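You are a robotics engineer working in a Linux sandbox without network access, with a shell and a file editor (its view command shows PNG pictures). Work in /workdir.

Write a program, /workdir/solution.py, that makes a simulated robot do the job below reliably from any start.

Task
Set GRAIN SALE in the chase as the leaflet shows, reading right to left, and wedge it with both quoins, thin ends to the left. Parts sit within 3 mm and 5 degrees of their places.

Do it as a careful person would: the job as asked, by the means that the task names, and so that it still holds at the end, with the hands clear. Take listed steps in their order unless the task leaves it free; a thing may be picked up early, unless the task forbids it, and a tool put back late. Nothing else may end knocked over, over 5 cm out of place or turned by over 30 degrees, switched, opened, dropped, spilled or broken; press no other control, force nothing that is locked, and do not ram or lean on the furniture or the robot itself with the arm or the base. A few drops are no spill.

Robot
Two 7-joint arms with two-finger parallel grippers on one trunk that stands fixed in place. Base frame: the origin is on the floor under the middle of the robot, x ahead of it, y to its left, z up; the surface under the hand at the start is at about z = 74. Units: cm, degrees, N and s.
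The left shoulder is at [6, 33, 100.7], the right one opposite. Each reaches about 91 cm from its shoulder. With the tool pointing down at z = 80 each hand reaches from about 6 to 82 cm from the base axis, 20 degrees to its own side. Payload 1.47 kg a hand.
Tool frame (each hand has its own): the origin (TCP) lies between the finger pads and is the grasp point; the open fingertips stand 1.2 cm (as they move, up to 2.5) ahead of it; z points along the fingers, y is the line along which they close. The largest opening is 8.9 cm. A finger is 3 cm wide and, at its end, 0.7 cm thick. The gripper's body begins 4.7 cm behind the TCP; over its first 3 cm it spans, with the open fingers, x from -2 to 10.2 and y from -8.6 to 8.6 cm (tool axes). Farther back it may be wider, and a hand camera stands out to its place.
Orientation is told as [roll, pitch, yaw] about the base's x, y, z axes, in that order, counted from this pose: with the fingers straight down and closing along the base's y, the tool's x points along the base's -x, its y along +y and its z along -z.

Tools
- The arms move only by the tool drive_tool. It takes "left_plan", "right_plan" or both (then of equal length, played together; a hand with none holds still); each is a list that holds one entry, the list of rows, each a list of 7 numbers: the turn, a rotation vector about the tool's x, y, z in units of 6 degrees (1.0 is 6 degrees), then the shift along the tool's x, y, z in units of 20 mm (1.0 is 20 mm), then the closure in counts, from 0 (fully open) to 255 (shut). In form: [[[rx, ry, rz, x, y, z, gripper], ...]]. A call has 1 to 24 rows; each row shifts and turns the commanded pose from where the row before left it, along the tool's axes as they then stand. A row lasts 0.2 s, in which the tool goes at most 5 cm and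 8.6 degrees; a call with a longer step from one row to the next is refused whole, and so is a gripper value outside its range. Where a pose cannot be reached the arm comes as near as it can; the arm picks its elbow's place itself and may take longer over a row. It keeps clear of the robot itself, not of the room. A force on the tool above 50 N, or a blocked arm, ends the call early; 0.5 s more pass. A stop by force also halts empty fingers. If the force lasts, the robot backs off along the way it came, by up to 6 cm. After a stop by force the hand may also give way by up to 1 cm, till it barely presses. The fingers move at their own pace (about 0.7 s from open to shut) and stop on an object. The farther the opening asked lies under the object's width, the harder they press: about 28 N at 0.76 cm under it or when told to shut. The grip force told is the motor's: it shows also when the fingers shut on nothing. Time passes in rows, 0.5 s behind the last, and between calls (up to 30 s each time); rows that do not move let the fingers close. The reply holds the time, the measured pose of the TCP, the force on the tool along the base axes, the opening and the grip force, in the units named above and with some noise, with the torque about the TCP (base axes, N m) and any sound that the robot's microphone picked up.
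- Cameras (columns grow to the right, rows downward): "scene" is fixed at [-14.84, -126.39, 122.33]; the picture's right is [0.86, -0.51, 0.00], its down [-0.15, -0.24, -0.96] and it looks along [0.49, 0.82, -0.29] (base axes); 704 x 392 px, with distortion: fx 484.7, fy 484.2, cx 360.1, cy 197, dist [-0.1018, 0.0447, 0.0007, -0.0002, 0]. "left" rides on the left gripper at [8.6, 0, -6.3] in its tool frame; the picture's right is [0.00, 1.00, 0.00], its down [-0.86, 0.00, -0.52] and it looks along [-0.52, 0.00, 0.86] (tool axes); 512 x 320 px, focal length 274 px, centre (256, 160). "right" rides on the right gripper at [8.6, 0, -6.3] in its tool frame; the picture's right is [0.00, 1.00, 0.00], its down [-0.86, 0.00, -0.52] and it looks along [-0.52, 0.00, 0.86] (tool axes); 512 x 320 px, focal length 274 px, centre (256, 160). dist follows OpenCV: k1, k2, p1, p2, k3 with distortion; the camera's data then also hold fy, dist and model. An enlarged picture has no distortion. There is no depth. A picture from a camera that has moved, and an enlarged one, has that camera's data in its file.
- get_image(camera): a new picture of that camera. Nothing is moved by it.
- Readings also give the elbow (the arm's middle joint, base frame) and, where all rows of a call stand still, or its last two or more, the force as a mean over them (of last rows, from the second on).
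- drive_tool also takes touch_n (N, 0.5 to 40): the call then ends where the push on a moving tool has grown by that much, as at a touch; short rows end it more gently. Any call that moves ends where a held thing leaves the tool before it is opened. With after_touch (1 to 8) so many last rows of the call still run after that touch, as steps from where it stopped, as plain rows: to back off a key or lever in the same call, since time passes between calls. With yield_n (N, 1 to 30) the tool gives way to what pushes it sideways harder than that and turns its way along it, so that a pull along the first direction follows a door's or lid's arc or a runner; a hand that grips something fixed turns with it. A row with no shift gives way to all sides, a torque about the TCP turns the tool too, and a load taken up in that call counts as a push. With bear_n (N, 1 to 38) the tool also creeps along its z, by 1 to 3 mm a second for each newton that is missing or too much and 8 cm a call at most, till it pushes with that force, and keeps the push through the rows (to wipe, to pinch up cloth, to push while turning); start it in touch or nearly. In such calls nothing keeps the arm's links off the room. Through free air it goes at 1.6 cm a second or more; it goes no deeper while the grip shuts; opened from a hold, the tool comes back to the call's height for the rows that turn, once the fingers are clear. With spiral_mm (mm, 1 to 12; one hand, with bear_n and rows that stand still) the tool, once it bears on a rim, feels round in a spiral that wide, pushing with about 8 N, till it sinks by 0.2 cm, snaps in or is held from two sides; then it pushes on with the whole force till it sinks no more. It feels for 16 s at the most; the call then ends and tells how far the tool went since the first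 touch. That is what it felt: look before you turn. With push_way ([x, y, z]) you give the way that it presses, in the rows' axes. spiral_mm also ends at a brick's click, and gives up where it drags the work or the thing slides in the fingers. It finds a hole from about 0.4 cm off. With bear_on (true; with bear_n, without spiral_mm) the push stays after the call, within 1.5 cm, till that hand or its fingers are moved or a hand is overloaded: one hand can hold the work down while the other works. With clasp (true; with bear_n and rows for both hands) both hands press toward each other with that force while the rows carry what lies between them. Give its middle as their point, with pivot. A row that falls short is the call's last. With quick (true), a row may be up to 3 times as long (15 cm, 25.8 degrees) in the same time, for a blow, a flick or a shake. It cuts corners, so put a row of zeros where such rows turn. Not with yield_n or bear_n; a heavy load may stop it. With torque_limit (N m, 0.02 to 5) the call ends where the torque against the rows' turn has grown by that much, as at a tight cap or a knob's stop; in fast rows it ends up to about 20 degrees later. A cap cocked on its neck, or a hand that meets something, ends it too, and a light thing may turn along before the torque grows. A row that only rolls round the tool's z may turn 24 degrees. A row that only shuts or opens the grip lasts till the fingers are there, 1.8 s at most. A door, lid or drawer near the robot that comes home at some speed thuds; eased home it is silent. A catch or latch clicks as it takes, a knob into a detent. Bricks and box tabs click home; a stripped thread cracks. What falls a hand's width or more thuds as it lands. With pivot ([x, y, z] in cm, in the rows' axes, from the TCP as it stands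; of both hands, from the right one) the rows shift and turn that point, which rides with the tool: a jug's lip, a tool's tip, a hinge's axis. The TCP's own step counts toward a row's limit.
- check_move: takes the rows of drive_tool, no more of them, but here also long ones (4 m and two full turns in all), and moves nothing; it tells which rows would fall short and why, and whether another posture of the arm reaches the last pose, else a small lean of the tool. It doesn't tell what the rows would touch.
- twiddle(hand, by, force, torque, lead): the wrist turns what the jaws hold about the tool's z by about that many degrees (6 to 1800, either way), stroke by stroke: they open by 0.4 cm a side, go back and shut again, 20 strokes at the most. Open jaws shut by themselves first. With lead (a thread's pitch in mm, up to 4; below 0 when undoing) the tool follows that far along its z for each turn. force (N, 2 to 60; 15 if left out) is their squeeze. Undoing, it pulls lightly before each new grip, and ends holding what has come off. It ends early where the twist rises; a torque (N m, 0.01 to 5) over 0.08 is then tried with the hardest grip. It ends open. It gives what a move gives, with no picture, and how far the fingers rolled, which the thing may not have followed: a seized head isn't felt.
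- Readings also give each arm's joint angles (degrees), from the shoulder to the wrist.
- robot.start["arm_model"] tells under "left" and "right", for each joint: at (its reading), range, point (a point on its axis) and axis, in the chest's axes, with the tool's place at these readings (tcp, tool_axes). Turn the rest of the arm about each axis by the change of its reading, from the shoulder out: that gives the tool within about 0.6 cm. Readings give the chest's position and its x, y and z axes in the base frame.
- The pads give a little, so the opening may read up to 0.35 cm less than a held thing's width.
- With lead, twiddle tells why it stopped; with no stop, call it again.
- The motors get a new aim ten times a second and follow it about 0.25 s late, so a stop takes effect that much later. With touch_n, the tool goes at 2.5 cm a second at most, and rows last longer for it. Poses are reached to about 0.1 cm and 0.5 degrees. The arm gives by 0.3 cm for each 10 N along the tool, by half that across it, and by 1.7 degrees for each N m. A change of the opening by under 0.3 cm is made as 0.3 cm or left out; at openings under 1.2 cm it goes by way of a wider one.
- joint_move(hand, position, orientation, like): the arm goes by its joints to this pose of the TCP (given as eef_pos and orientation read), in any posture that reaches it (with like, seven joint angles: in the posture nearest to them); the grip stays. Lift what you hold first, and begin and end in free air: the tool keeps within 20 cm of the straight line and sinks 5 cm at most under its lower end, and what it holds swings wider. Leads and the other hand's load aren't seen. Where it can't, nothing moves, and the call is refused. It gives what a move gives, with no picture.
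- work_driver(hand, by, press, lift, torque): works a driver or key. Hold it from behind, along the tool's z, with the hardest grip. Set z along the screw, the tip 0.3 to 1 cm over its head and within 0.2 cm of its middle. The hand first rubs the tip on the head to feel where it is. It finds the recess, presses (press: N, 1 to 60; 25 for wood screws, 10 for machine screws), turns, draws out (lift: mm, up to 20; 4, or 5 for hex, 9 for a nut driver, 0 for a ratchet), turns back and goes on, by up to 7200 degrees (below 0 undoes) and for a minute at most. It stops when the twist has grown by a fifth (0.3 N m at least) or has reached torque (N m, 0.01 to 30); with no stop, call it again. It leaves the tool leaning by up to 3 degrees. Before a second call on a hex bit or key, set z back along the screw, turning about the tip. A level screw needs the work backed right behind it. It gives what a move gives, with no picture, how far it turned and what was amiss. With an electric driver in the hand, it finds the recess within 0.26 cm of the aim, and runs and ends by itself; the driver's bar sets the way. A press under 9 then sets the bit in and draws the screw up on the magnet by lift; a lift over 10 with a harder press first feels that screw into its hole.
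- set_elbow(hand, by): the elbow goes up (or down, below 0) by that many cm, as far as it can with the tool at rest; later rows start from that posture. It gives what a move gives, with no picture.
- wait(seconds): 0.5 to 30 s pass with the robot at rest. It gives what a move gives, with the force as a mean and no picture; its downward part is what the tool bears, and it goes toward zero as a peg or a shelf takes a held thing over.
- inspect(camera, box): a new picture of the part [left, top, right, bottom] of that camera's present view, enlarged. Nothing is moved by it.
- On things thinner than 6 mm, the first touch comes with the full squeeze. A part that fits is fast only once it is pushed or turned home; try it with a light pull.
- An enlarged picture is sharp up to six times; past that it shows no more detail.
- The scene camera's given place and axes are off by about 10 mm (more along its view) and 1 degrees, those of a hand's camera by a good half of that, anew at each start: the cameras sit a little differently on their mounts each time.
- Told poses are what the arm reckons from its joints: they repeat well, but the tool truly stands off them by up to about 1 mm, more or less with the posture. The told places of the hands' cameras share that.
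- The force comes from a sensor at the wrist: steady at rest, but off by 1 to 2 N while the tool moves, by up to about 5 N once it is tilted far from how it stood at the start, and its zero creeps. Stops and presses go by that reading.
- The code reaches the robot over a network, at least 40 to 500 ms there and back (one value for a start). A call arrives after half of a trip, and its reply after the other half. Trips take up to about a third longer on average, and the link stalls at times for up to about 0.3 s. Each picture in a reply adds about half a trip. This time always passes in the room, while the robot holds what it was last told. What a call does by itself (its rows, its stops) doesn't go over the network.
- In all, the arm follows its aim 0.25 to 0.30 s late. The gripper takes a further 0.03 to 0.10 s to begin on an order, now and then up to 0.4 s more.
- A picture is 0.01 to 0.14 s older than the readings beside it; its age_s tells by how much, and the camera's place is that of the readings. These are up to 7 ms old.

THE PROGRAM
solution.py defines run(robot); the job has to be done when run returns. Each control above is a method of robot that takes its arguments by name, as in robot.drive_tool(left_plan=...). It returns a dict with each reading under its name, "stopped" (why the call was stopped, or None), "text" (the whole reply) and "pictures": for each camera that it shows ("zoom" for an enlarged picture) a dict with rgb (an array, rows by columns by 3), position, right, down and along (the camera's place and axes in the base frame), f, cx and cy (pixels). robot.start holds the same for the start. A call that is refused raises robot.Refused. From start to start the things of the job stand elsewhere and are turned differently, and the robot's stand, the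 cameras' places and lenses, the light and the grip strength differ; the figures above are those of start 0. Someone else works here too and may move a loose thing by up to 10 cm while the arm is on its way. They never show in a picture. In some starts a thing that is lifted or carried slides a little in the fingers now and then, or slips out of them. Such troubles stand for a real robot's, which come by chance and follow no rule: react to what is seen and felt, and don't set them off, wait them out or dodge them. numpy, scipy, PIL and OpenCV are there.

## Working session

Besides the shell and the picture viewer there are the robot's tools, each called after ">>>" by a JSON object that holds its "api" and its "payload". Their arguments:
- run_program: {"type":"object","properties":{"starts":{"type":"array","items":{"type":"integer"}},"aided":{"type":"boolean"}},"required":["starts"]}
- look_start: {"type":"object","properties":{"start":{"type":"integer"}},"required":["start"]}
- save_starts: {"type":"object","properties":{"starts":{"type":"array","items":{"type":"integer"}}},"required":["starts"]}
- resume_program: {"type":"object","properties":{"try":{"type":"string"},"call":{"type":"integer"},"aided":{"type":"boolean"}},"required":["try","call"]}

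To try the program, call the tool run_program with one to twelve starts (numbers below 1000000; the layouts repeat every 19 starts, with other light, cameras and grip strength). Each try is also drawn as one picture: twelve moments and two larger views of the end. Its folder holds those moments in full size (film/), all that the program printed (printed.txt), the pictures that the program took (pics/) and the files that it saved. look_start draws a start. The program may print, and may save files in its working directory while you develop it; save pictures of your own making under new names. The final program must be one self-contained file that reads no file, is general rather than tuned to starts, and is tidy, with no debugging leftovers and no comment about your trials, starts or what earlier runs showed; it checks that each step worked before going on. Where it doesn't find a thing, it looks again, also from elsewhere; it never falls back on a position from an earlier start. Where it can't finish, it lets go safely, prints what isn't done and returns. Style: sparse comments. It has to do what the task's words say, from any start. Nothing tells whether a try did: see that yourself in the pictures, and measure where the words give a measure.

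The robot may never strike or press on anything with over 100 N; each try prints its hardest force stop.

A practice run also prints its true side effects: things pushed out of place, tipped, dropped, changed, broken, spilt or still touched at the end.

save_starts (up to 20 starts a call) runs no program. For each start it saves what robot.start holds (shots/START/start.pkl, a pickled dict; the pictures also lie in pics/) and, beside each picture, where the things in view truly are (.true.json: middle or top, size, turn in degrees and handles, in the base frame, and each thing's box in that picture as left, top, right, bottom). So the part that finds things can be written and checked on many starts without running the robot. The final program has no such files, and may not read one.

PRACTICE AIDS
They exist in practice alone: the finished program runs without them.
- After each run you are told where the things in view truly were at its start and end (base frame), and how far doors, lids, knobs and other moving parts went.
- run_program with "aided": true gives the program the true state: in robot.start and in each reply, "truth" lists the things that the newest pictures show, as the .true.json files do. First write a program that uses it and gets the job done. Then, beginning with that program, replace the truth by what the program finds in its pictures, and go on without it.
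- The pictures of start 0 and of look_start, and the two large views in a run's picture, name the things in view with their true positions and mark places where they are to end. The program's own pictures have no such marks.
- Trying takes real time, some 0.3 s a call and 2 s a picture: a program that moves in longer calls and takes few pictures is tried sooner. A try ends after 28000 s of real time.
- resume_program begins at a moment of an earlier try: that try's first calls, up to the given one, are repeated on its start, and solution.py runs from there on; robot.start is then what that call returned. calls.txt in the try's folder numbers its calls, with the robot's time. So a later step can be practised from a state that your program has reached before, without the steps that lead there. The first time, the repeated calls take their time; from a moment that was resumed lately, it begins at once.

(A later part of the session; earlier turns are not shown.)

```bash
cd /workdir; cat dev/s6_job.py
```

```text
CARRY = 3.7      # height of a carried part's underside, and of the tips between pushes
SLACK = 0.55     # how far the fingers open to let go


class Step:
    """A part's place in the chase, and how it is held and brought there.

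    grip: the middle between the fingertips, in the part's frame. yaw: the hand's, on the part.
    entry: where the part is let down, counted from its place.
    """

    def __init__(self, name, place, method, entry, grip, width, yaw=0.0):
        self.name, self.method, self.width = name, method, width
        self.shape, self.place = SHAPES[name], flat(*place, FLOOR)
        self.entry = shifted(self.place, (*entry, 0))
        self.grasps = [grasp(grip, width, yaw + flip) for flip in (0, 180)]


def grasp(tips, width, yaw, tilt=0.0, roll=0.0):
    """The tool's pose for the middle of its fingertips to be at `tips`."""
    return tool_pose(tips, yaw, tilt, roll) @ rigid((0, 0, -tip_length(width)))


def row(names, y):
    """Left to right; the fingers keep off the left neighbour, and the last part's off the wall."""
    x, steps = 1.7 - INNER_X, []
    for name in names:
        width, last = SHAPES[name].size[0], len(steps) == len(names) - 1
        tips = 0.85 if last and name == "quad" else 0.7
        steps.append(Step(name, (x + width / 2 + 0.02, y), "drop" if last else "slide", (0.5, -1.9),
                          (max(1.8 - width / 2, 0), 0, tips), 5.0))
        x += width + 0.02
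    return steps


def leaflet_steps():
    """The parts in the leaflet's order."""
    return [
        Step("long stick", (0, 7.35), "slant", (0, -1.7), (0, 0, 0.6), 1.7),
        Step("short stick", (-7.9, 1.15), "slide", (1.7, -0.6), (0, 0, 0.6), 1.7, 90),
        *row("NIARG", 4.0),
        Step("rule", (0.85, 1.1), "slant", (0, -1.9), (0, 0, 0.7), 0.8),
        *row(["quad", *"ELAS", "quad"], -1.8),
        Step("foot stick", (0, -5.5), "slant", (0, -1.0), (-1.2, 0.3, 0.85), 1.85, 2.3),
        Step("red quoin", (-4.2, -7.255), "wedge", (6.5, 0.3), (0, -1.15, 1.42), 4.0, 90),
        Step("green quoin", (3.6, -6.945), "wedge", (2.85, 0.18), (0, -0.9, 1.42), 4.0, 90),
    ]


def finger_prints(tool, opening):
    """The room that each finger takes near the table."""
    return [moved(tool, [(x, side * (opening / 2 + y), z) for x in (-1.7, 1.7) for y in (0, 1.5)
                         for z in (0, 2.4)]) for side in (1, -1)]


def offset(pose, place):
    """Distance and angle from a place to a pose."""
    change = np.linalg.inv(place) @ pose
    return np.linalg.norm(change[:3, 3]), np.linalg.norm(turn_of(change))


def orientations(part):
    return [part.pose @ flat(0, 0, 0, yaw) for yaw in (0, 180)[:1 + (part.name in SYMMETRIC)]]


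class Job:
    def __init__(self, robot):
        self.arms = [Arm(robot, "left"), Arm(robot, "right")]
        self.busy = list(self.arms)
        self.bench = self.chase = None
        self.loose, self.placed = [], []

    # Moving about

    def park(self, arm):
        arm.travel(tool_pose((30, arm.side * 48, 104), arm.side * 90), self.bench)
        self.busy.remove(arm)

    def go(self, arm, tool, load=np.zeros((0, 3))):
        for other in [other for other in self.busy if other is not arm]:
            self.park(other)
        self.busy = [arm]
        arm.travel(tool, self.bench, load)

    def effort(self, arm, tools):
        """How awkward some poses are for an arm; infinite where one cannot be taken."""
        worst = 0.0
        for tool in tools:
            room = self.bench.clearance(moved(tool, HAND)) if self.bench else 50
            joints = arm.posture(tool) if room > 0.3 and arm.side * tool[1, 3] > -28 else None
            if joints is None or joints[3] < 27 or abs(joints[6]) > 171:
                return np.inf
            worst = max(worst, max(50 - joints[3], 0) / 5 + max(joints[3] - 168, 0) / 2
                        + max(3 - room, 0) * 2)
        return worst

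    def handy(self, choices):
        """The easiest of some (arm, poses) choices."""
        costs = [self.effort(arm, tools) + 3 * (arm not in self.busy)
                 + abs(arm.twist(tools[0]) - arm.twist(arm.aim)) / 100 for arm, tools in choices]
        if not np.isfinite(min(costs)):
            raise Failed("it is out of reach")
        return choices[int(np.argmin(costs))]

    # Seeing

    def things(self, without=None):
        parts = [part for part in self.loose if part is not without]
        parts += [Part(part.name, self.chase @ part.pose) for part in self.placed if part is not without]
        return parts

    def hiders(self, without=None, chase=True):
        parts = self.things(without) + [Part("chase", self.chase)] * chase
        return [(part.shape, part.pose) for part in parts]

    def overview(self, arm, x=60, z=110, ys=(50, 30, 10)):
        views = []
        for y in ys:
            self.go(arm, tool_pose((x, arm.side * y, z), arm.side * 90, 31))
            if arm.grip != OPEN:
                arm.move(arm.aim, OPEN)
            views.append(arm.look())
        return views

    def prepare(self):
        views = {arm: self.overview(arm) for arm in self.arms}
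        every = [view for arm in self.arms for view in views[arm]]
        self.bench, self.chase = Bench(every), find_chase(every)
        if self.chase is None:
            self.seek_chase()
        for arm in self.arms[::-1]:
            self.tune(arm, views[arm])
        self.bench = Bench(every)
        self.take_stock(every)

    def seek_chase(self):
        for x, z in ((55, 108), (46, 104)):
            for arm in sorted(self.arms, key=lambda arm: arm not in self.busy):
                chase = find_chase(self.overview(arm, x, z, (2, 16)))
                if chase is not None:
                    self.chase = chase
                    return
        raise Failed("the chase is not to be seen")

    def tune(self, arm, earlier):
        """Finds the height of the chase's floor by touch, and the camera's mount by sight."""
        away = self.chase[:2, 3] - arm.shoulder[:2]
        middle = arm.shoulder[:2] + unit(away) * min(np.linalg.norm(away) - 3, 63)
        views = []
        for twist, aside, z in ((-140, 0, 93), (-50, 9, 95), (-50, -9, 95), (40, 0, 93),
                                (130, 0, 93), (130, 0, 86)):
            tool = tool_pose((*middle, z), arm.bearing(self.chase[:3, 3]) + arm.side * (twist + 180))
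            tool = tool @ rigid((0, aside, 0))
            tools = [shifted(tool, (*-unit(away) * back, 0)) for back in (0, 4, 8, 12)]
            for tool in [tool for tool in tools if self.effort(arm, [tool]) < 4][:1]:
                self.go(arm, tool)
                views.append(arm.look())
        edges = moved(self.chase, SHAPES["chase"].samples[:, :3])
        near = [view for view in views + earlier if view.sees(edges).mean() > 0.4]
        mount, self.chase, found = calibrate(near, self.chase)
        if found < 0.55:
            raise Failed("the chase did not show clearly")
        arm.mount = mount
        for view in earlier:
            view.pose = view.tool @ mount

    def scan(self, view):
        """The parts that a view shows on the table."""
        skip = self.bench.off_table(view) | cover(view, moved(self.chase, SHAPES["chase"].corners))
        return find_parts(view, TABLE, skip, [(SHAPES["chase"], self.chase)])

    def take_stock(self, views):
        self.loose = distinct([part for view in views for part in self.scan(view)])

    def follow_chase(self, view, held=()):
        """Corrects the chase's pose; false where it is not where it was."""
        pose, found, count = fit([view], SHAPES["chase"], self.chase, ways(0.5, 0.5, about_z=1.5),
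                                 self.hiders(chase=False) + list(held))
        if found > 0.5 and count > 50:
            self.chase = pose
        return found > 0.5 and count > 50

    def spot(self, arm, part):
        """Takes a close look at a part; false where it is not there."""
        view = arm.look()
        colours, others = Colours(view), self.hiders(part)
        if part.name in ("N", "red quoin", "green quoin") and judge(
                view, colours, part.name, part.pose, others).score > 0.6:
            x, y = view.project(moved(part.pose, [(0, 0, 1.5)]))[0].clip((96, 60), (416, 260))
            view = arm.look([int(x) - 96, int(y) - 60, int(x) + 96, int(y) + 60])
            colours = Colours(view)
        yaws = (0,) if part.name in SYMMETRIC else (0, 180)
        best = max((judge(view, colours, part.name, part.pose @ flat(0, 0, 0, yaw), others)
                    for yaw in yaws), key=lambda found: found.score)
        if best.score > 0.65:
            part.pose = best.pose
        return best.score > 0.65

    # Fetching

    def approach(self, arm, tool):
        """Where the hand looks from before it grasps at `tool`."""
        return shifted(tool, (*unit(arm.shoulder - tool[:3, 3])[:2], 8))

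    def taking(self, arm, part, tool, width):
        if any(overlap(finger, other.footprint()) > 0 for finger in finger_prints(tool, width + 1)
               for other in self.things(part) + [Part("chase", self.chase)]):
            return np.inf
        return self.effort(arm, [tool, shifted(tool, (0, 0, CARRY)), self.approach(arm, tool)])

    def setting(self, step):
        """The arms and grasps that can bring a part to its place, each with its effort."""
        poses = [step.entry, shifted(step.entry, (0, 0, CARRY - FLOOR))]
        poses += [step.place] * (step.method == "wedge")
        choices = [(self.effort(arm, [self.chase @ pose @ hold for pose in poses]), arm, hold)
                   for arm in self.arms for hold in step.grasps]
        return [choice for choice in choices if np.isfinite(choice[0])]

    def direct(self, step, part, settings, pose=None):
        """The best (cost, arm, pose, grasp) to bring a part straight to its place."""
        best = (np.inf, None, None, None)
        for cost, arm, hold in settings:
            for lying in orientations(part if pose is None else Part(part.name, pose)):
                turn = abs(arm.twist(lying @ hold) - arm.twist(self.chase @ step.entry @ hold))
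                total = cost + self.taking(arm, part, lying @ hold, step.width) + turn / 100
                best = min(best, (total + 1.5 * (arm not in self.busy), arm, lying, hold),
                           key=lambda choice: choice[0])
        return best

    def any_grasps(self, part):
        """(arm, grasp, width) for every way to get hold of a part, the plainest first."""
        size, middle = part.shape.size, part.shape.outline.mean(0)
        ways_round = [(yaw, size[0] if yaw % 180 else size[1]) for yaw in (0, 90, 180, 270)]
        leans = [(tilt, roll) for tilt in range(0, 50, 8) for roll in (0, 12, -12, 24, -24)]
        for tilt, roll in sorted(leans + [(-10, 0), (-18, 0)], key=lambda v: abs(v[0]) + 2.5 * abs(v[1])):
            for yaw, width in ways_round:
                if part.name == "foot stick" and width < 6:
                    yaw, width = yaw + 2.3, 1.8
                height = 0.4 + (1.5 * np.sin(np.radians(abs(tilt)))
                                + (width / 2 + 1) * np.sin(np.radians(abs(roll))))
                if width < 6 and height < part.shape.height - 0.1:
                    for arm in self.arms:
                        yield arm, grasp((*middle, height), width, yaw, tilt, roll), width

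    def free_places(self, part):
        """Poses on the table with room round them, the nearest first."""
        others = [other.footprint() for other in self.things(part) + [Part("chase", self.chase)]]
        points = grid(np.arange(32, 74, 3), np.arange(-54, 55, 3), TABLE)
        points = points[np.argsort(np.linalg.norm(points - part.pose[:3, 3], axis=1)
                                   + 0.7 * np.linalg.norm(points - self.chase[:3, 3], axis=1))]
        for point in points:
            for yaw in range(0, 360, 45) if self.bench.inset(point) > 3 else ():
                pose = flat(*point, yaw_of(part.pose) + yaw)
                room = Part(part.name, pose).footprint(1.5)
                if (min(map(self.bench.inset, room)) > 0 and self.bench.clearance(room) > 0
                        and not any(overlap(room, other) > 0 for other in others)):
                    yield pose

    def staging(self, step, part, settings, arm, hold, width):
        """A free pose where this grasp can set a part down, and from which it can go on."""
        for pose in self.free_places(part):
            if np.linalg.norm((pose @ hold)[:2, 3] - arm.shoulder[:2]) < 70 + abs(attitude(hold)[1]) / 4 \
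                    and any(np.linalg.norm(pose[:2, 3] - other.shoulder[:2]) < 67 for _, other, _ in settings) \
                    and self.taking(arm, part, pose @ hold, width) < 2 \
                    and self.direct(step, part, settings, pose)[0] < min(s[0] for s in settings) + 6:
                return pose
        return None

    def plan(self, step, part):
        """(arm, grasp, width, stage): stage is where to set the part down first, or None."""
        settings = self.setting(step)
        if not settings:
            raise Failed("its place is out of reach")
        cost, arm, pose, hold = self.direct(step, part, settings)
        if cost < min(choice[0] for choice in settings) + 9:
            return arm, np.linalg.inv(part.pose) @ pose @ hold, step.width, None, hold
        for limit in (3, 20):
            for arm, hold, width in self.any_grasps(part):
                if self.taking(arm, part, part.pose @ hold, width) < limit:
                    stage = self.staging(step, part, settings, arm, hold, width)
                    if stage is not None:
                        return arm, hold, width, stage, hold
        raise Failed("it is out of reach")

    def choose(self, step):
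        for x, z in ((60, 110), (50, 104), (None, None)):
            parts = [part for part in self.loose if part.name == step.name]
            if parts:
                settings = self.setting(step)
                return min(parts, key=lambda part: self.direct(step, part, settings)[0])
            if x:
                arms = sorted(self.arms, key=lambda arm: arm not in self.busy)
                self.take_stock([view for arm in arms for view in self.overview(arm, x, z)])
        raise Failed("it is not to be seen")

    def take(self, arm, part, tool, width):
        arm.move(shifted(tool, (0, 0, part.shape.height + 0.4)), min(width + 1.2, OPEN))
        arm.lower(tool)
        arm.close_on(width)
        arm.move(shifted(tool, (0, 0, CARRY)), step=1.0)

    def fetch(self, step):
        """Ends with the part in a hand that can set it; returns part, arm and grasp."""
        for _ in range(8):
            part = self.choose(step)
            arm, hold, width, stage, held = self.plan(step, part)
            before = part.pose
            self.go(arm, self.approach(arm, part.pose @ hold))
            if arm.grip != OPEN:
                arm.move(arm.aim, OPEN)
            if not self.spot(arm, part):
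                self.loose.remove(part)
                continue
            distance, angle = offset(part.pose, before)
            if distance > 1.0 or angle > 8:
                continue
            self.take(arm, part, part.pose @ hold, width)
            if stage is None:
                return part, arm, held
            self.put_down(arm, part, hold, stage)
        raise Failed("it could not be got hold of")

    def put_down(self, arm, part, hold, pose):
        self.go(arm, shifted(pose @ hold, (0, 0, CARRY)), moved(np.linalg.inv(hold), part.shape.corners))
        arm.feel(shifted(pose @ hold, (0, 0, -0.15)), 4, 0.5)
        arm.move(arm.aim, arm.held_width + 1.2)
        part.pose = pose
        arm.move(shifted(arm.aim, (0, 0, 7)))

    # Setting

    def along(self, arm, x=0.0, y=0.0, z=0.0):
        """The hand's aim, shifted along the chase's axes."""
        return shifted(arm.aim, self.chase[:3, :3] @ (x, y, z))

    def check_hold(self, arm, step, hold):
        """Looks at the chase and at the part in the hand; returns the grasp as it is."""
        view = arm.look()
        pose = view.tool @ np.linalg.inv(hold)
        if not self.follow_chase(view, [(step.shape, pose)]):
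            raise Failed("the chase has moved")
        across = abs(hold[0, 1]) < 0.5
        pitch = 8 if step.shape.size.max() < 6 else 4
        slides = ways(0.8, 0, 0.5, 0, pitch) if across else ways(0, 0.8, 0.5, pitch)
        seen, found, _ = fit([view], step.shape, pose, slides)
        level = ways(0.3, 0.15, about_z=1.5) if across else ways(0.15, 0.3, about_z=1.5)
        pose, found_level, _ = fit([view], step.shape, pose, level)
        self.note("hold", step.name, np.linalg.inv(view.tool @ np.linalg.inv(hold)) @ seen, found,
                  np.linalg.inv(view.tool @ np.linalg.inv(hold)) @ pose, found_level)
        return np.linalg.inv(pose) @ view.tool

    def slide_in(self, arm, step, hold):
        """Lets a part down beside its neighbour and slides it over until they touch."""
        way = np.array([0, 1.0, 0] if step.name == "short stick" else [-1.0, 0, 0])
        entry, bottom = step.entry, FLOOR + 0.12
        if step.method == "drop":
            bottom = WALL + 0.17
        arm.move(self.chase @ shifted(entry, (0, 0, CARRY - FLOOR - 0.4)) @ hold)
        arm.lower(self.chase @ shifted(entry, (0, 0, bottom - FLOOR)) @ hold)
        self.touch(arm, step, hold, way, np.abs((step.entry - step.place)[:3, 3] @ way))
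        if step.method == "drop":
            tips = hold[2, 3] - tip_length(step.width)
            down = max(FLOOR + 0.1, WALL + 0.2 - tips) if step.name == "quad" else FLOOR + 0.1
            arm.move(self.along(arm, 0.06))
            arm.lower(self.along(arm, z=down - bottom), 4)

    def touch(self, arm, step, hold, way, gap):
        start = arm.aim
        touched = arm.feel(self.along(arm, *way * (gap + 0.45)), 3, 0.9)
        travelled = offset(arm.aim, start)[0]
        self.note("touch", step.name, touched, round(travelled - gap, 2))
        if not touched or abs(travelled - gap) > 0.35:
            raise Failed("it did not meet its neighbour")

    def slant_in(self, arm, step, hold):
        """Puts a long part's left end against the wall, then lets the right end down."""
        half, slant = step.shape.size[0] / 2, 3.2
        tips = hold[2, 3] - tip_length(step.width)
        high = WALL + 0.3 - 2 * half * np.sin(np.radians(slant))
        low = FLOOR + (1.72 - tips if step.name == "foot stick" else 0.1)
        lift = max(low - high - half * np.sin(np.radians(slant)), 0)
        end = step.entry @ flat(0.45 - half, 0, high + lift - FLOOR)
        tool = self.chase @ end @ rigid(turn=(0, -slant, 0)) @ flat(half, 0, 0) @ hold
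        arm.move(shifted(tool, (0, 0, 1.8)))
        arm.lower(tool)
        self.touch(arm, step, hold, np.array([-1.0, 0, 0]), 0.47)
        end = np.linalg.inv(self.chase) @ arm.aim @ np.linalg.inv(hold) @ flat(-half, 0, 0)
        level = flat(end[0, 3] - 0.08 + half, step.entry[1, 3], low)
        if arm.feel(self.chase @ level @ hold, 6, 3):
            raise Failed("its right end caught on the wall")

    def wedge_in(self, arm, step, hold):
        """Lets a quoin down where the gap is wide; the right finger then drives it left."""
        arm.move(self.chase @ shifted(step.entry, (0, 0, CARRY - FLOOR - 0.4)) @ hold)
        arm.lower(self.chase @ shifted(step.entry, (0, 0, 0.08)) @ hold)
        arm.move(arm.aim, step.width + 0.8)
        spare = (arm.read("gripper_width") - step.width) / 2
        sink = tip_length(step.width) - tip_length(step.width + 0.8)
        goal = self.chase @ shifted(step.place, (-spare, 0.02, 0.08 - sink)) @ hold
        touched = arm.feel(goal, 4, 1.5)
        self.note("wedge", step.name, touched, round(offset(arm.aim, goal)[0], 2))

    def push(self, tips, way, length, force=4.0, edgewise=False, skim=False):
        """Pushes with the shut fingers from `tips` along `way`, both in the chase's frame."""
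        yaw = np.degrees(np.arctan2(way[1], way[0])) + (0 if edgewise else 90)
        choices = []
        for arm in self.arms:
            for flip in (0, 180):
                tool = self.chase @ grasp(tips, 0, yaw + flip)
                end = shifted(tool, self.chase[:3, :3] @ np.r_[way, 0] * length)
                choices.append((arm, [shifted(tool, (0, 0, CARRY - tips[2])), tool, end]))
        arm, (above, tool, end) = self.handy(choices)
        if arm not in self.busy or offset(above, arm.aim)[1] > 20 or offset(above, arm.aim)[0] > 12:
            self.go(arm, above)
        arm.move(above, 0)
        if skim:
            if not arm.feel(shifted(tool, (0, 0, WALL - 0.25 - tips[2])), 3, 0.6):
                raise Failed("the wall was not felt")
            rise = arm.aim[2, 3] + 0.08 - tool[2, 3]
            self.note("skim", round(rise + tips[2] - WALL - 0.08, 2))
            tool, end = shifted(tool, (0, 0, rise)), shifted(end, (0, 0, rise))
            arm.move(tool)
        else:
            arm.lower(tool)
        touched = arm.feel(end, force, 1.0)
        self.note("push", touched, round(offset(arm.aim, end)[0], 2))
        arm.move(self.along(arm, *-0.3 * np.array(way)))
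        arm.move(shifted(arm.aim, (0, 0, CARRY - tips[2])))

    def push_home(self, step):
        x, y = step.entry[:2, 3]
        home_x, home_y = step.place[:2, 3]
        width, length = step.shape.size
        gap, up = home_y - y + 0.5, (0, 1)
        if step.name == "short stick":
            self.push((x + width / 2 + 1.7, home_y, FLOOR + 0.95), (-1, 0), x - home_x + 1.56)
        elif step.name == "long stick":
            self.push((home_x, y - length / 2 - 1.7, FLOOR + 0.95), up, gap + 1.06)
        elif step.name == "rule":
            self.push((home_x, y - length / 2 - 2.0, FLOOR + 0.3), up, gap + 0.5, edgewise=True)
        elif step.name == "foot stick":
            self.push((3.0, -INNER_Y - 0.2, WALL + 0.1), up, 2.0, skim=True)
        elif step.name == "quad":
            self.push((home_x - width / 2 + 1.8, -INNER_Y - 0.2, WALL + 0.1), up, 3.96, skim=True)
        else:
            self.push((home_x + max(1.75 - width / 2, 0), y - length / 2 - 1.3, FLOOR + 1.65), up, gap + 0.66)

    def inspect(self, step):
        """Looks at a part in the chase; returns its pose there."""
        x, y = step.place[:2, 3]
        choices = [(arm, [self.chase @ tool_pose((x * share, y * share, 11), yaw)])
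                   for arm in self.arms for yaw in range(0, 360, 90) for share in (1, 0.6)]
        arm, (tool,) = self.handy(choices)
        if arm in self.busy and offset(tool, arm.aim)[1] < 20:
            arm.move(tool, OPEN)
        else:
            self.go(arm, tool)
            arm.move(tool, OPEN)
        view = arm.look()
        self.follow_chase(view, [(step.shape, self.chase @ step.place)])
        pose, found, count = fit([view], step.shape, self.chase @ step.place,
                                 ways(0.5, 0.5, about_z=3), self.hiders())
        pose = np.linalg.inv(self.chase) @ pose
        self.note("seen", step.name, np.linalg.inv(step.place) @ pose, found, count)
        return pose

    def carry_out(self, step):
        part, arm, hold = self.fetch(step)
        self.loose.remove(part)
        self.go(arm, self.chase @ shifted(step.entry, (0, 0, CARRY - FLOOR)) @ hold,
                moved(np.linalg.inv(hold), step.shape.corners))
        hold = self.check_hold(arm, step, hold)
        {"slant": self.slant_in, "wedge": self.wedge_in}.get(step.method, self.slide_in)(arm, step, hold)
        if arm.held_width:
            arm.move(arm.aim, step.width + SLACK)
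        arm.move(shifted(arm.aim, (0, 0, TABLE + CARRY + 2.44 - arm.aim[2, 3])), step=1.0)
        if step.method != "wedge":
            self.push_home(step)
        self.placed.append(Part(step.name, self.inspect(step)))

    def note(self, *what):
        pass


def run(robot):
    job = Job(robot)
    job.prepare()
    for step in leaflet_steps():
        job.carry_out(step)
    for arm in list(job.busy):
        job.park(arm)
```

```bash
cd /workdir; cat runs/009_start17/notes.txt | cut -c1-260; echo; cat runs/009_start14/notes.txt | cut -c1-260; cat dev/tv.py dev/sheet.py
```

```text
  31.5 p12 tune right [52.8   0.96 74.  ][  0.    0.  -10.5] 0.00
  52.8 p18 tune left [52.69  0.97 74.  ][  0.    0.  -10.4] 0.00
  52.8 p18 take_stock A:0.94@54,34 A:0.92@50,26 L:0.92@67,24 S:0.91@78,56 R:0.90@66,44 G:0.90@70,32 E:0.89@56,44 N:0.87@70,-5 I:0.85@46,34 foot stick:0.99@49,-37 short stick:0.97@83,38 long stick:0.96@82,-27 quad:0.92@65,-43 green quoin:0.90@69,-23 quad:0.90@7
  52.8 p18 plan long stick [ 81.82 -27.49] right [180.  16.   0.] [ 65. -12.]
  71.3 p19 close_on 1.70 1.68
  88.8 p19 plan long stick [ 65. -12.] right [180.   0.   0.] None
  96.9 p20 close_on 1.70 1.68
 100.0 p21 hold long stick [0.24 0.   0.21][ 0.   1.3 -0. ] 0.70 [0.26 0.05 0.  ][ 0.  -0.  -0.2] 0.83
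 105.5 p21 touch long stick True -0.27
 119.0 p21 push True 0.55
 121.8 p22 seen long stick [ 0.03 -0.02  0.  ][0. 0. 0.] 0.88 207
 121.8 p22 plan short stick [83.41 37.9 ] left [270.  24.   0.] [68. 18.]
 135.7 p23 close_on 1.70 1.72
 149.6 p23 plan short stick [68. 18.] left [90.  0.  0.] None
 163.3 p24 close_on 1.70 1.68
 166.5 p25 hold short stick [-0.   -0.11 -0.1 ][-0.5 -0.  -0. ] 0.88 [ 0.02 -0.05  0.  ][0.  0.  0.2] 0.88
 172.8 p25 touch short stick True -0.03
 183.5 p25 push True 0.49
 186.2 p26 seen short stick [0.   0.01 0.  ][0.  0.  0.2] 0.85 125
 186.2 p26 plan N [69.74 -4.7 ] right [180.   0.   0.] None
 201.5 p28 close_on 5.00 5.00
 205.7 p29 hold N [-0.12  0.   -0.13][-0.  -0.1  0. ] 0.70 [ 0.01 -0.01  0.  ][-0.  -0.  -0.2] 0.61
 212.2 p29 touch N True -0.03
 221.3 p29 push True 0.52
 224.2 p30 seen N [-0.02 -0.03  0.  ][0.  0.  0.1] 0.77 225
 224.2 p30 plan I [46.24 33.71] left [180.   0.   0.] None
 237.1 p31 close_on 5.00 5.00
 240.0 p32 hold I [ 0.67 -0.    0.79][-0.  8. -0.] 0.53 [0.03 0.01 0.  ][-0.  -0.  -0.6] 0.50
 246.5 p32 touch I True 0.02
 255.8 p32 push True 0.37
 258.6 p33 seen I [ 0.04 -0.05  0.  ][0. 0. 0.] 0.74 144
 258.6 p33 plan A [49.74 25.88] left [-0.  0.  0.] None
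 268.1 p34 close_on 5.00 5.00
 270.9 p35 hold A [0.19 0.   0.01][-0.  -8.9 -0. ] 0.61 [-0.02  0.05  0.  ][-0.   0.  -0.1] 0.62
 277.6 p35 touch A True -0.02
 286.9 p35 push True 0.63
 289.8 p36 seen A [ 0.04 -0.01  0.  ][0.  0.  0.2] 0.85 170
 289.8 p36 plan R [65.88 43.99] left [0. 0. 0.] None
 299.1 p37 close_on 5.00 5.00
 304.4 p38 hold R [ 0.22  0.   -0.08][ 0.  -7.2  0. ] 0.57 [0.03 0.03 0.  ][0.  0.  0.4] 0.63
 311.0 p38 touch R True 0.06
 320.6 p38 push True 0.47
 323.4 p39 seen R [-0.03 -0.05  0.  ][0.  0.  0.2] 0.82 168
 323.4 p39 plan G [70.11 31.64] left [ 0. 16.  0.] [71. 30.]
 335.0 p40 close_on 5.00 5.00
 349.9 p40 plan G [71. 30.] left [0. 0. 0.] None
 357.5 p41 close_on 5.00 5.00
 368.5 p42 hold G [ 0.07  0.   -0.03][ 0.   1.1 -0. ] 0.56 [0.08 0.04 0.  ][ 0.  -0.   0.5] 0.58
 374.7 p42 touch G True 0.18
 387.2 p42 push True 0.47
 390.2 p43 seen G [-0.05 -0.02  0.  ][0.  0.  0.5] 0.78 171
 390.2 p43 plan rule [ 50.96 -23.4 ] right [180.   0.   0.] None
 400.4 p44 close_on 0.80 0.80
 404.1 p45 hold rule [-0.04  0.   -0.15][-0.  2.  0.] 0.42 [ 0.05 -0.07  0.  ][ 0.  -0.  -0.2] 0.66
 411.0 p45 touch rule True -0.01
 427.5 p45 push True 0.50
 430.3 p46 seen rule [-0.03 -0.06  0.  ][ 0.   0.  -0.1] 0.74 165
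 430.3 p46 plan quad [ 64.8  -43.11] right [180.   0.   0.] None
 437.9 p47 close_on 5.00 5.00
 441.8 p48 hold quad [ 0.36 -0.   -0.29][-0.  -2.4 -0. ] 0.92 [ 0.12 -0.05 -0.  ][-0.   0.  -0.3] 0.68
 449.0 p48 touch quad True 0.01
 455.8 p48 skim 0.02
 461.4 p48 push True 0.39
 464.2 p49 seen quad [-0.04 -0.03  0.  ][ 0.   0.  -1.8] 0.77 71
 464.2 p49 plan E [55.82 43.65] left [180.   0.   0.] None
 475.1 p50 close_on 5.00 5.00
 478.4 p51 hold E [-0.1   0.   -0.14][-0.   0.3  0. ] 0.62 [ 0.09 -0.06  0.  ][-0.  -0.  -0.1] 0.51
 484.8 p51 touch E True -0.04
 494.5 p51 push True 0.43
 497.4 p52 seen E [-0.   -0.01  0.  ][0.  0.  0.3] 0.81 179
 497.4 p52 plan L [67.05 24.21] left [180.   0.   0.] None
 506.4 p53 close_on 5.00 5.00
 511.3 p54 hold L [-0.03  0.   -0.02][-0.   0.3  0. ] 0.63 [ 0.01 -0.01  0.  ][ 0.  -0.   0.1] 0.64
 518.2 p54 touch L True 0.17
 525.0 p54 push True 2.01
 528.1 p55 seen L [-0.04 -0.03  0.  ][ 0.   0.  -0.8] 0.54 163
 528.1 p55 plan A [53.52 33.98] left [180.   0.   0.] None
 536.9 p56 close_on 5.00 5.00
 540.7 p57 hold A [-0.07 -0.   -0.1 ][ 0.  -0.4 -0. ] 0.74 [ 0.01 -0.01  0.  ][-0.  -0.   0.1] 0.65
 548.3 p57 touch A True 0.11
 556.0 p57 push True 1.04
 559.0 p58 seen A [-0.08 -0.24  0.  ][ 0.   0.  -0.2] 0.44 213
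 559.0 p58 plan S [77.71 56.29] left [270. -10.   0.] [71. 48.]
 572.0 p59 close_on 3.00 3.00
 581.9 p59 plan S [71. 48.] left [-0.  0.  0.] None
 596.7 p60 close_on 5.00 5.00
 602.6 p61 hold S [ 0.07 -0.   -0.11][-0.   0.1 -0. ] 0.66 [-0.04  0.04  0.  ][-0.   0.  -0.2] 0.63
 610.1 p61 touch S True 0.10
 619.4 p61 push True 0.44
 622.6 p62 seen S [ 0.01 -0.02  0.  ][ 0.   0.  -0.3] 0.79 152
 622.6 p62 plan quad [ 73.12 -16.71] right [180.   0.   0.] None
 632.8 p63 close_on 5.00 5.00
 638.7 p64 hold quad [ 0.24  0.   -0.24][ 0.  -1.6  0. ] 0.90 [-0.04 -0.07  0.  ][ 0.  -0.   0.2] 0.67
 644.9 p64 touch quad True 0.22
 653.8 p64 skim 0.03
 659.4 p64 push True 0.51
 662.1 p65 seen quad [-0.12 -0.    0.  ][ 0.   0.  -0.5] 0.95 33
 662.1 p65 plan foot stick [ 48.77 -36.91] right [182.   0.   0.] None
 670.6 p66 close_on 1.85 1.92
 675.9 p67 hold foot stick [-0.87  0.    0.51][ 0.   0.5 -0. ] 0.88 [-0.09  0.04  0.  ][ 0. -0.  0.] 0.91
Traceback (most recent call last):
  File "solution.py", line 1353, in run
    try: _run(robot)
         ~~~~^^^^^^^
  File "solution.py", line 1299, in run
    job.carry_out(step)
    ~~~~~~~~~~~~~^^^^^^
  File "solution.py", line 1283, in carry_out
    {"slant": self.slant_in, "wedge": self.wedge_in}.get(step.method, self.slide_in)(arm, step, hold)
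    ~~~~~~~~~~~~~~~~~~~~~~~~~~~~~~~~~~~~~~~~~~~~~~~~~~~~~~~~~~~~~~~~~~~~~~~~~~~~~~~~^^^^^^^^^^^^^^^^^
  File "solution.py", line 1195, in slant_in
    arm.lower(tool)
    ~~~~~~~~~^^^^^^
  File "solution.py", line 758, in lower
    raise Failed("something was in the way")
<run_path>.Failed: something was in the way

time: 678.6
left_eef_pos: [29.99, 48.0, 104.0]
left_orientation: [0.0, -0.2, 89.8]
left_wrist_force: [0.2, -0.3, 0.4]
left_ft_torque: [0.05, 0.03, -0.02]
left_gripper_width: 8.88
left_gripper_force: 0.1
left_joint angles: [-29.0, -39.2, -2.1, 138.7, -1.5, 80.3, -120.5]
left_elbow: [-6.7, 26.21, 126.7]
right_eef_pos: [50.92, -5.06, 80.16]
right_orientation: [0.3, 3.1, 171.9]
right_wrist_force: [0.1, 0.6, 0.8]
right_ft_torque: [-0.1, 0.04, 0.0]
right_gripper_width: 1.92
right_gripper_force: 17.6
right_joint angles: [33.4, 23.0, -1.0, 116.6, -3.0, 38.2, 43.0]
right_elbow: [19.6, -24.11, 125.6]
right joints allow a turn about the tool's z of: [170.0, -250.0]
chest position: [0.01, -0.0, 100.69]
chest axes: [[1.0, 0.0, 0.0], [0.0, 1.0, 0.0], [0.0, 0.0, 1.0]]
stopped in row 6 (right hand): the force on the tool changed by as much as was asked; the commanded pose now lies on the row's line, as 

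  39.6 p12 tune right [48.73  2.06 74.  ][  0.    0.  -89.9] 0.00
  66.7 p18 tune left [48.8   1.97 74.  ][ -0.   -0.  -90.1] 0.00
  66.7 p18 take_stock G:0.96@54,21 S:0.95@60,45 E:0.95@50,28 A:0.95@36,34 A:0.94@33,-7 I:0.92@31,10 R:0.92@33,40 L:0.91@31,20 N:0.91@42,45 short stick:0.99@49,40 foot stick:0.98@38,-25 long stick:0.98@61,-16 quad:0.94@36,3 quad:0.93@31,1 green quoin:0.89@51,-4
  66.7 p18 plan long stick [ 61.02 -16.29] right [180.   0.   0.] None
  85.9 p19 close_on 1.70 1.73
  90.0 p20 hold long stick [ 0.01  0.   -0.38][-0.  -5.5 -0. ] 0.38 [ 0.  -0.1 -0. ][-0.   0.  -0.1] 0.74
  98.4 p20 touch long stick True 0.08
 114.2 p20 push True 0.40
 117.8 p21 seen long stick [-0.03 -0.02  0.  ][0.  0.  0.1] 0.82 173
 117.8 p21 plan short stick [48.95 39.94] left [270.   0.   0.] None
 130.2 p22 close_on 1.70 1.67
 135.3 p23 hold short stick [ 0.    0.02 -0.03][0.9 0.  0. ] 0.89 [ 0.02 -0.02  0.  ][ 0.   0.  -0.2] 0.86
 143.1 p23 touch short stick True -0.00
 155.2 p23 push True 0.47
 158.8 p24 seen short stick [0.01 0.09 0.  ][0.  0.  0.1] 0.88 136
 158.8 p24 plan N [41.66 45.25] left [180.   0.   0.] None
 170.1 p26 close_on 5.00 5.00
 173.9 p27 hold N [-0.01  0.   -0.03][ 0.  -0.2 -0. ] 0.59 [0.01 0.01 0.  ][ 0.   0.  -0.2] 0.59
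 182.6 p27 touch N True 0.30
 193.5 p27 push True 0.52
 197.1 p28 seen N [ 0.04 -0.05  0.  ][ 0.   0.  -0.5] 0.76 225
 197.1 p28 plan I [30.76  9.57] left [180.   0.   0.] None
 206.6 p29 close_on 5.00 5.00
 210.4 p30 hold I [-0.06  0.    0.11][0.  1.2 0. ] 0.73 [-0.19 -0.02 -0.  ][ 0.  -0.   0.5] 0.61
 218.6 p30 touch I False 0.45
^^^^^
  File "solution.py", line 1299, in run
    job.carry_out(step)
    ~~~~~~~~~~~~~^^^^^^
  File "solution.py", line 1283, in carry_out
    {"slant": self.slant_in, "wedge": self.wedge_in}.get(step.method, self.slide_in)(arm, step, hold)
    ~~~~~~~~~~~~~~~~~~~~~~~~~~~~~~~~~~~~~~~~~~~~~~~~~~~~~~~~~~~~~~~~~~~~~~~~~~~~~~~~^^^^^^^^^^^^^^^^^
  File "solution.py", line 1170, in slide_in
    self.touch(arm, step, hold, way, np.abs((step.entry - step.place)[:3, 3] @ way))
    ~~~~~~~~~~^^^^^^^^^^^^^^^^^^^^^^^^^^^^^^^^^^^^^^^^^^^^^^^^^^^^^^^^^^^^^^^^^^^^^^
  File "solution.py", line 1183, in touch
    raise Failed("it did not meet its neighbour")
<run_path>.Failed: it did not meet its neighbour

time: 218.6
left_eef_pos: [50.86, 3.41, 77.81]
left_orientation: [-0.2, -0.1, 89.5]
left_wrist_force: [-0.2, -0.1, -0.3]
left_ft_torque: [0.01, -0.04, 0.0]
left_gripper_width: 5.0
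left_gripper_force: 21.7
left_joint angles: [32.2, 28.0, 1.3, 112.7, -1.3, 39.1, -56.1]
left_elbow: [21.5, 23.09, 124.11]
right_eef_pos: [30.01, -48.02, 103.96]
right_orientation: [-0.1, -0.2, -90.0]
right_wrist_force: [0.0, 0.0, 0.0]
right_ft_torque: [0.01, 0.01, -0.01]
right_gripper_width: 8.87
right_gripper_force: 0.0
right_joint angles: [-29.1, -39.0, -2.0, 138.7, -1.5, 80.3, -120.4]
right_elbow: [-6.59, -26.18, 126.79]
left joints allow a turn about the tool's z of: [150.0, -270.0]
chest position: [0.01, -0.0, 100.7]
chest axes: [[1.0, 0.0, 0.0], [0.0, 1.0, 0.0], [0.0, 0.0, 1.0]]
import pickle,time,sys
exec(open('dev/s1_model.py').read()); exec(open('dev/s2_view.py').read())
import os
if os.path.exists('dev/s3_find.py'): exec(open('dev/s3_find.py').read())
NAME={'steel chase':'chase','long furniture stick':'long stick','short furniture stick':'short stick','brass rule':'rule','blank quad':'quad','tapered foot stick':'foot stick'}
def kind(n): return NAME.get(n) or (n.split()[1].upper() if 'letter' in n else n)
def tpose(t): return flat(*t['centre'][:2],74,t['yaw'])
NOM=np.eye(4); NOM[:3]=np.array([[0,1,0],[-.856,0,-.517],[-.517,0,.856],[8.6,0,-6.28]]).T; NOM[:3,:3]=Rotation.from_matrix(NOM[:3,:3]).as_matrix()
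def mk(p,mount=NOM):
    tool=np.eye(4); tool[:3,:3]=p['R']; tool[:3,3]=p['tcp']
    v=View(p,mount,tool,p['w']); v.tag=p['tag']; v.raw=p['rgb']; return v
def draw(v,things,K=2,others=()):
    im=cv2.resize(np.asarray(v.raw),None,fx=K,fy=K,interpolation=cv2.INTER_CUBIC)
    for shape,pose in things:
        e=Edges(v,shape,pose,others); e.match(pose,1.5)
        good=e.weight*np.exp(-.5*(e.misses(pose)/.9)**2)
        for q,g in zip(e.pixels(pose),good):
            cv2.circle(im,tuple(np.int32(np.round(((q+.5)*K-.5)*16))),12,(0,255,255) if g>.5 else (255,0,255),-1,cv2.LINE_AA,4)
    return im
def sheet(ims,cols=2,name='/tmp/a.png'):
    ims=list(ims)
    while len(ims)%cols: ims.append(ims[0]*0)
    cv2.imwrite(name,np.vstack([np.hstack(ims[i:i+cols]) for i in range(0,len(ims),cols)])[...,::-1])

np.set_printoptions(precision=3,suppress=True,linewidth=170)
import pickle,sys,numpy as np,cv2
L,T=pickle.load(open(sys.argv[1]+'/log.pkl','rb'))
idx=[int(a) for a in sys.argv[2].split(',')]
cols=int(sys.argv[3]) if len(sys.argv)>3 else 3
ims=[]
for i in idx:
    im=np.ascontiguousarray(L[i].get('draw',L[i]['rgb'])).copy(); cv2.putText(im,f"{i} {L[i]['tag']}",(4,14),0,.45,(255,0,255),1); ims.append(im)
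while len(ims)%cols: ims.append(ims[0]*0)
cv2.imwrite('/tmp/a.png',np.vstack([np.hstack(ims[i:i+cols]) for i in range(0,len(ims),cols)])[...,::-1])
```

View /workdir/start0/pics/000_scene.png

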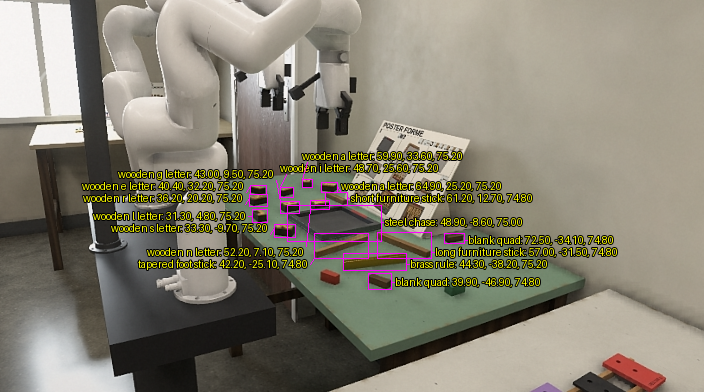

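```bash
cd /workdir; python3 - <<'E'
import pickle,numpy as np,cv2
L,T=pickle.load(open('runs/009_start17/log.pkl','rb'))
ims=[]
for i in (51,53,54,56,57,61,64,66):
    im=np.ascontiguousarray(L[i]['rgb']).copy(); im=cv2.resize(im,None,fx=1.5,fy=1.5,interpolation=cv2.INTER_CUBIC); cv2.putText(im,f"{i} {L[i]['tag']}",(4,14),0,.5,(255,0,255),1); ims.append(im)
cv2.imwrite('/tmp/a.png',np.vstack([np.hstack(ims[i:i+2]) for i in range(0,len(ims),2)])[...,::-1])
E
grep -n "" runs/009_start17/calls.txt | sed -n '1,3p'; awk '$0 ~ /5[12][0-9]\./' runs/009_start17/calls.txt | cut -c1-250 | head -30; ls runs/009_start17
```

```text
1:1 3.1 s joint_move
2:2 5.6 s joint_move
3:3 5.7 s get_image
311 511.3 s joint_move
312 511.4 s get_image
313 512.3 s drive_tool
314 514.9 s drive_tool
315 518.2 s drive_tool
316 519.2 s drive_tool
317 520.5 s drive_tool
318 521.5 s drive_tool
319 523.3 s drive_tool
320 525.0 s drive_tool
321 525.9 s drive_tool
322 526.7 s drive_tool
323 528.1 s drive_tool
324 528.2 s get_image
calls.txt
film
film.png
log.pkl
notes.txt
pics
printed.txt
solution.py
```

View /tmp/a.png

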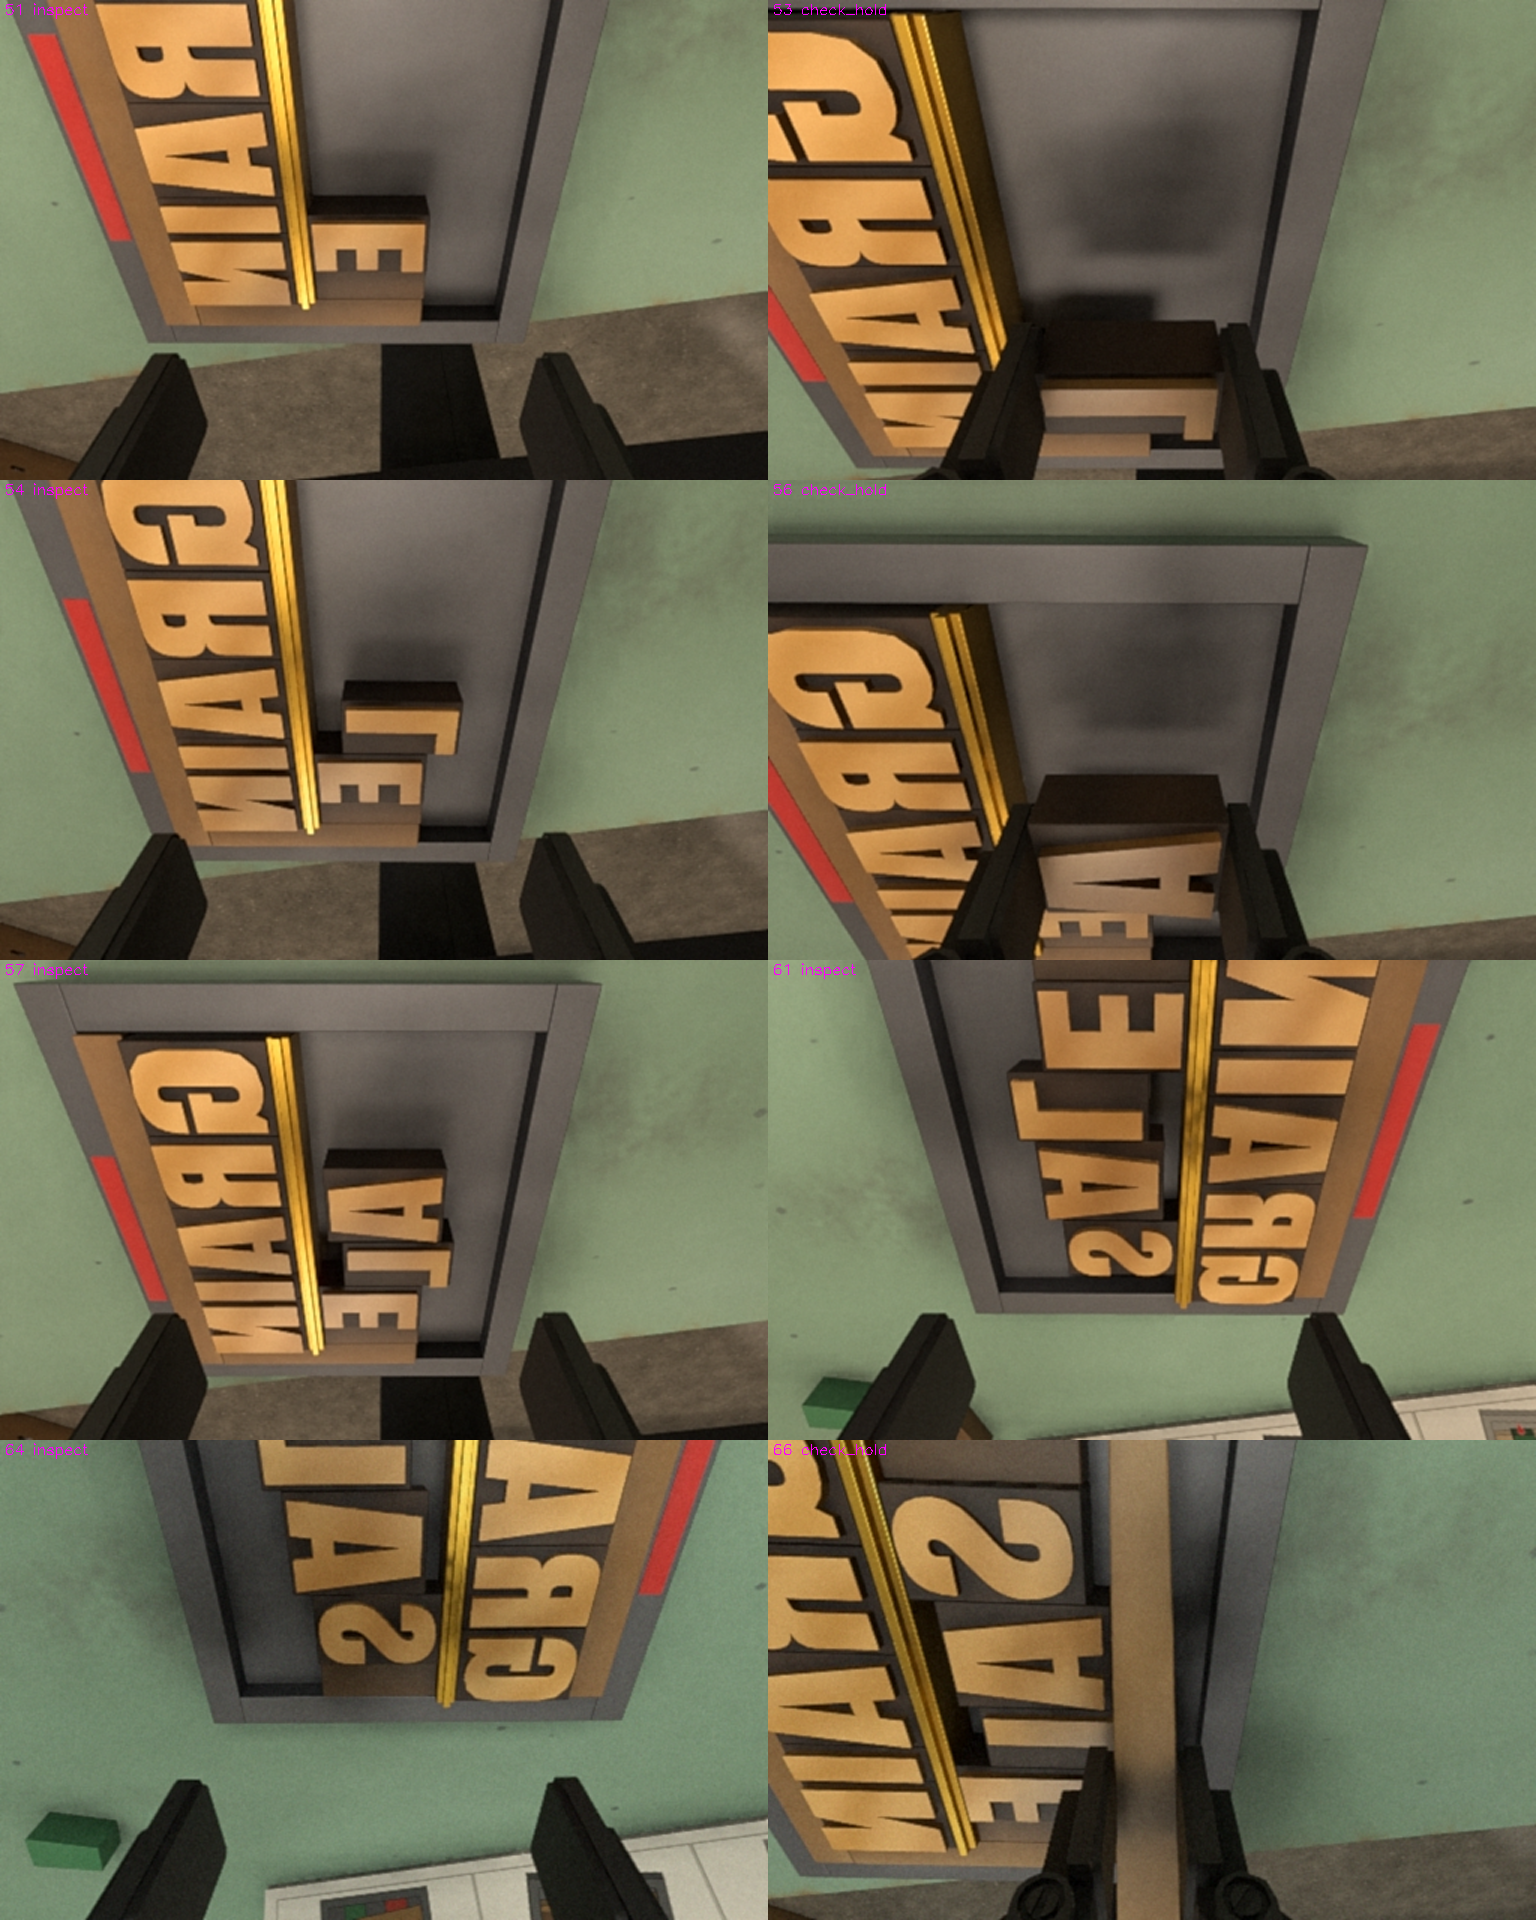

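```bash
cd /workdir; ls runs/009_start17/film; cat runs/009_start17/printed.txt | head -40; python3 -c "
import json;d=json.load(open('shots/0/pics/000_scene.true.json')) if __import__('os').path.exists('shots/0/pics/000_scene.true.json') else None
print(json.dumps(d)[:1500])"; ls shots/0 shots/0/pics start0 start0/pics pics | head -60
```

```text
00_0s.png
01_23s.png
02_70s.png
03_91s.png
04_115s.png
05_165s.png
06_206s.png
07_294s.png
08_367s.png
09_456s.png
10_628s.png
11_679s.png
14 placed 0 failures
{"time_s": 0.0, "things": [{"name": "steel chase", "centre": [48.9, -8.6, 75.0], "size": [20.5, 19.4, 2.0], "yaw": -87.0, "tilt": 0, "foot_top_z": [74.0, 76.0], "box": [287, 205, 381, 241]}, {"name": "long furniture stick", "centre": [57.0, -31.5, 74.8], "size": [17.4, 1.7, 1.6], "yaw": -77.0, "tilt": 0, "foot_top_z": [74.0, 75.6], "box": [377, 232, 431, 258]}, {"name": "short furniture stick", "centre": [61.2, 12.7, 74.8], "size": [1.7, 10.7, 1.6], "yaw": -175.0, "tilt": 0, "foot_top_z": [74.0, 75.6], "box": [325, 192, 347, 205]}, {"name": "brass rule", "centre": [44.3, -38.2, 75.2], "size": [15.7, 0.8, 2.3], "yaw": 169.0, "tilt": 0, "foot_top_z": [74.0, 76.3], "box": [343, 253, 406, 270]}, {"name": "wooden g letter", "centre": [43.0, 9.5, 75.2], "size": [3.4, 5.0, 2.3], "yaw": -87.0, "tilt": 0, "foot_top_z": [74.0, 76.3], "box": [280, 201, 299, 213]}, {"name": "wooden r letter", "centre": [36.2, 20.2, 75.2], "size": [3.2, 5.0, 2.3], "yaw": 102.0, "tilt": 0, "foot_top_z": [74.0, 76.3], "box": [249, 194, 267, 206]}, {"name": "wooden a letter", "centre": [64.9, 25.2, 75.2], "size": [3.6, 5.0, 2.3], "yaw": -138.0, "tilt": 0, "foot_top_z": [74.0, 76.3], "box": [321, 182, 337, 192]}, {"name": "wooden i letter", "centre": [48.7, 25.6, 75.2], "size": [1.6, 5.0, 2.3], "yaw": 112.0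, "tilt": 0, "foot_top_z": [74.0, 76.3], "box": [280, 187, 293, 197]}, {"name": "wooden n letter", "centre": [52.2, 7.1, 75.2], "size": [3.8, 5.0, 2.3], "yaw": -90.0, "tilt": 0, "foot_top_z": [74.0, 76.3], 
pics:

shots/0:
pics
start.pkl

shots/0/pics:
000_left.json
000_left.png
000_left.true.json
000_right.json
000_right.png
000_right.true.json
000_scene.json
000_scene.png
000_scene.true.json

start0:
pics

start0/pics:
000_left.json
000_left.png
000_right.json
000_right.png
000_scene.json
000_scene.png
```

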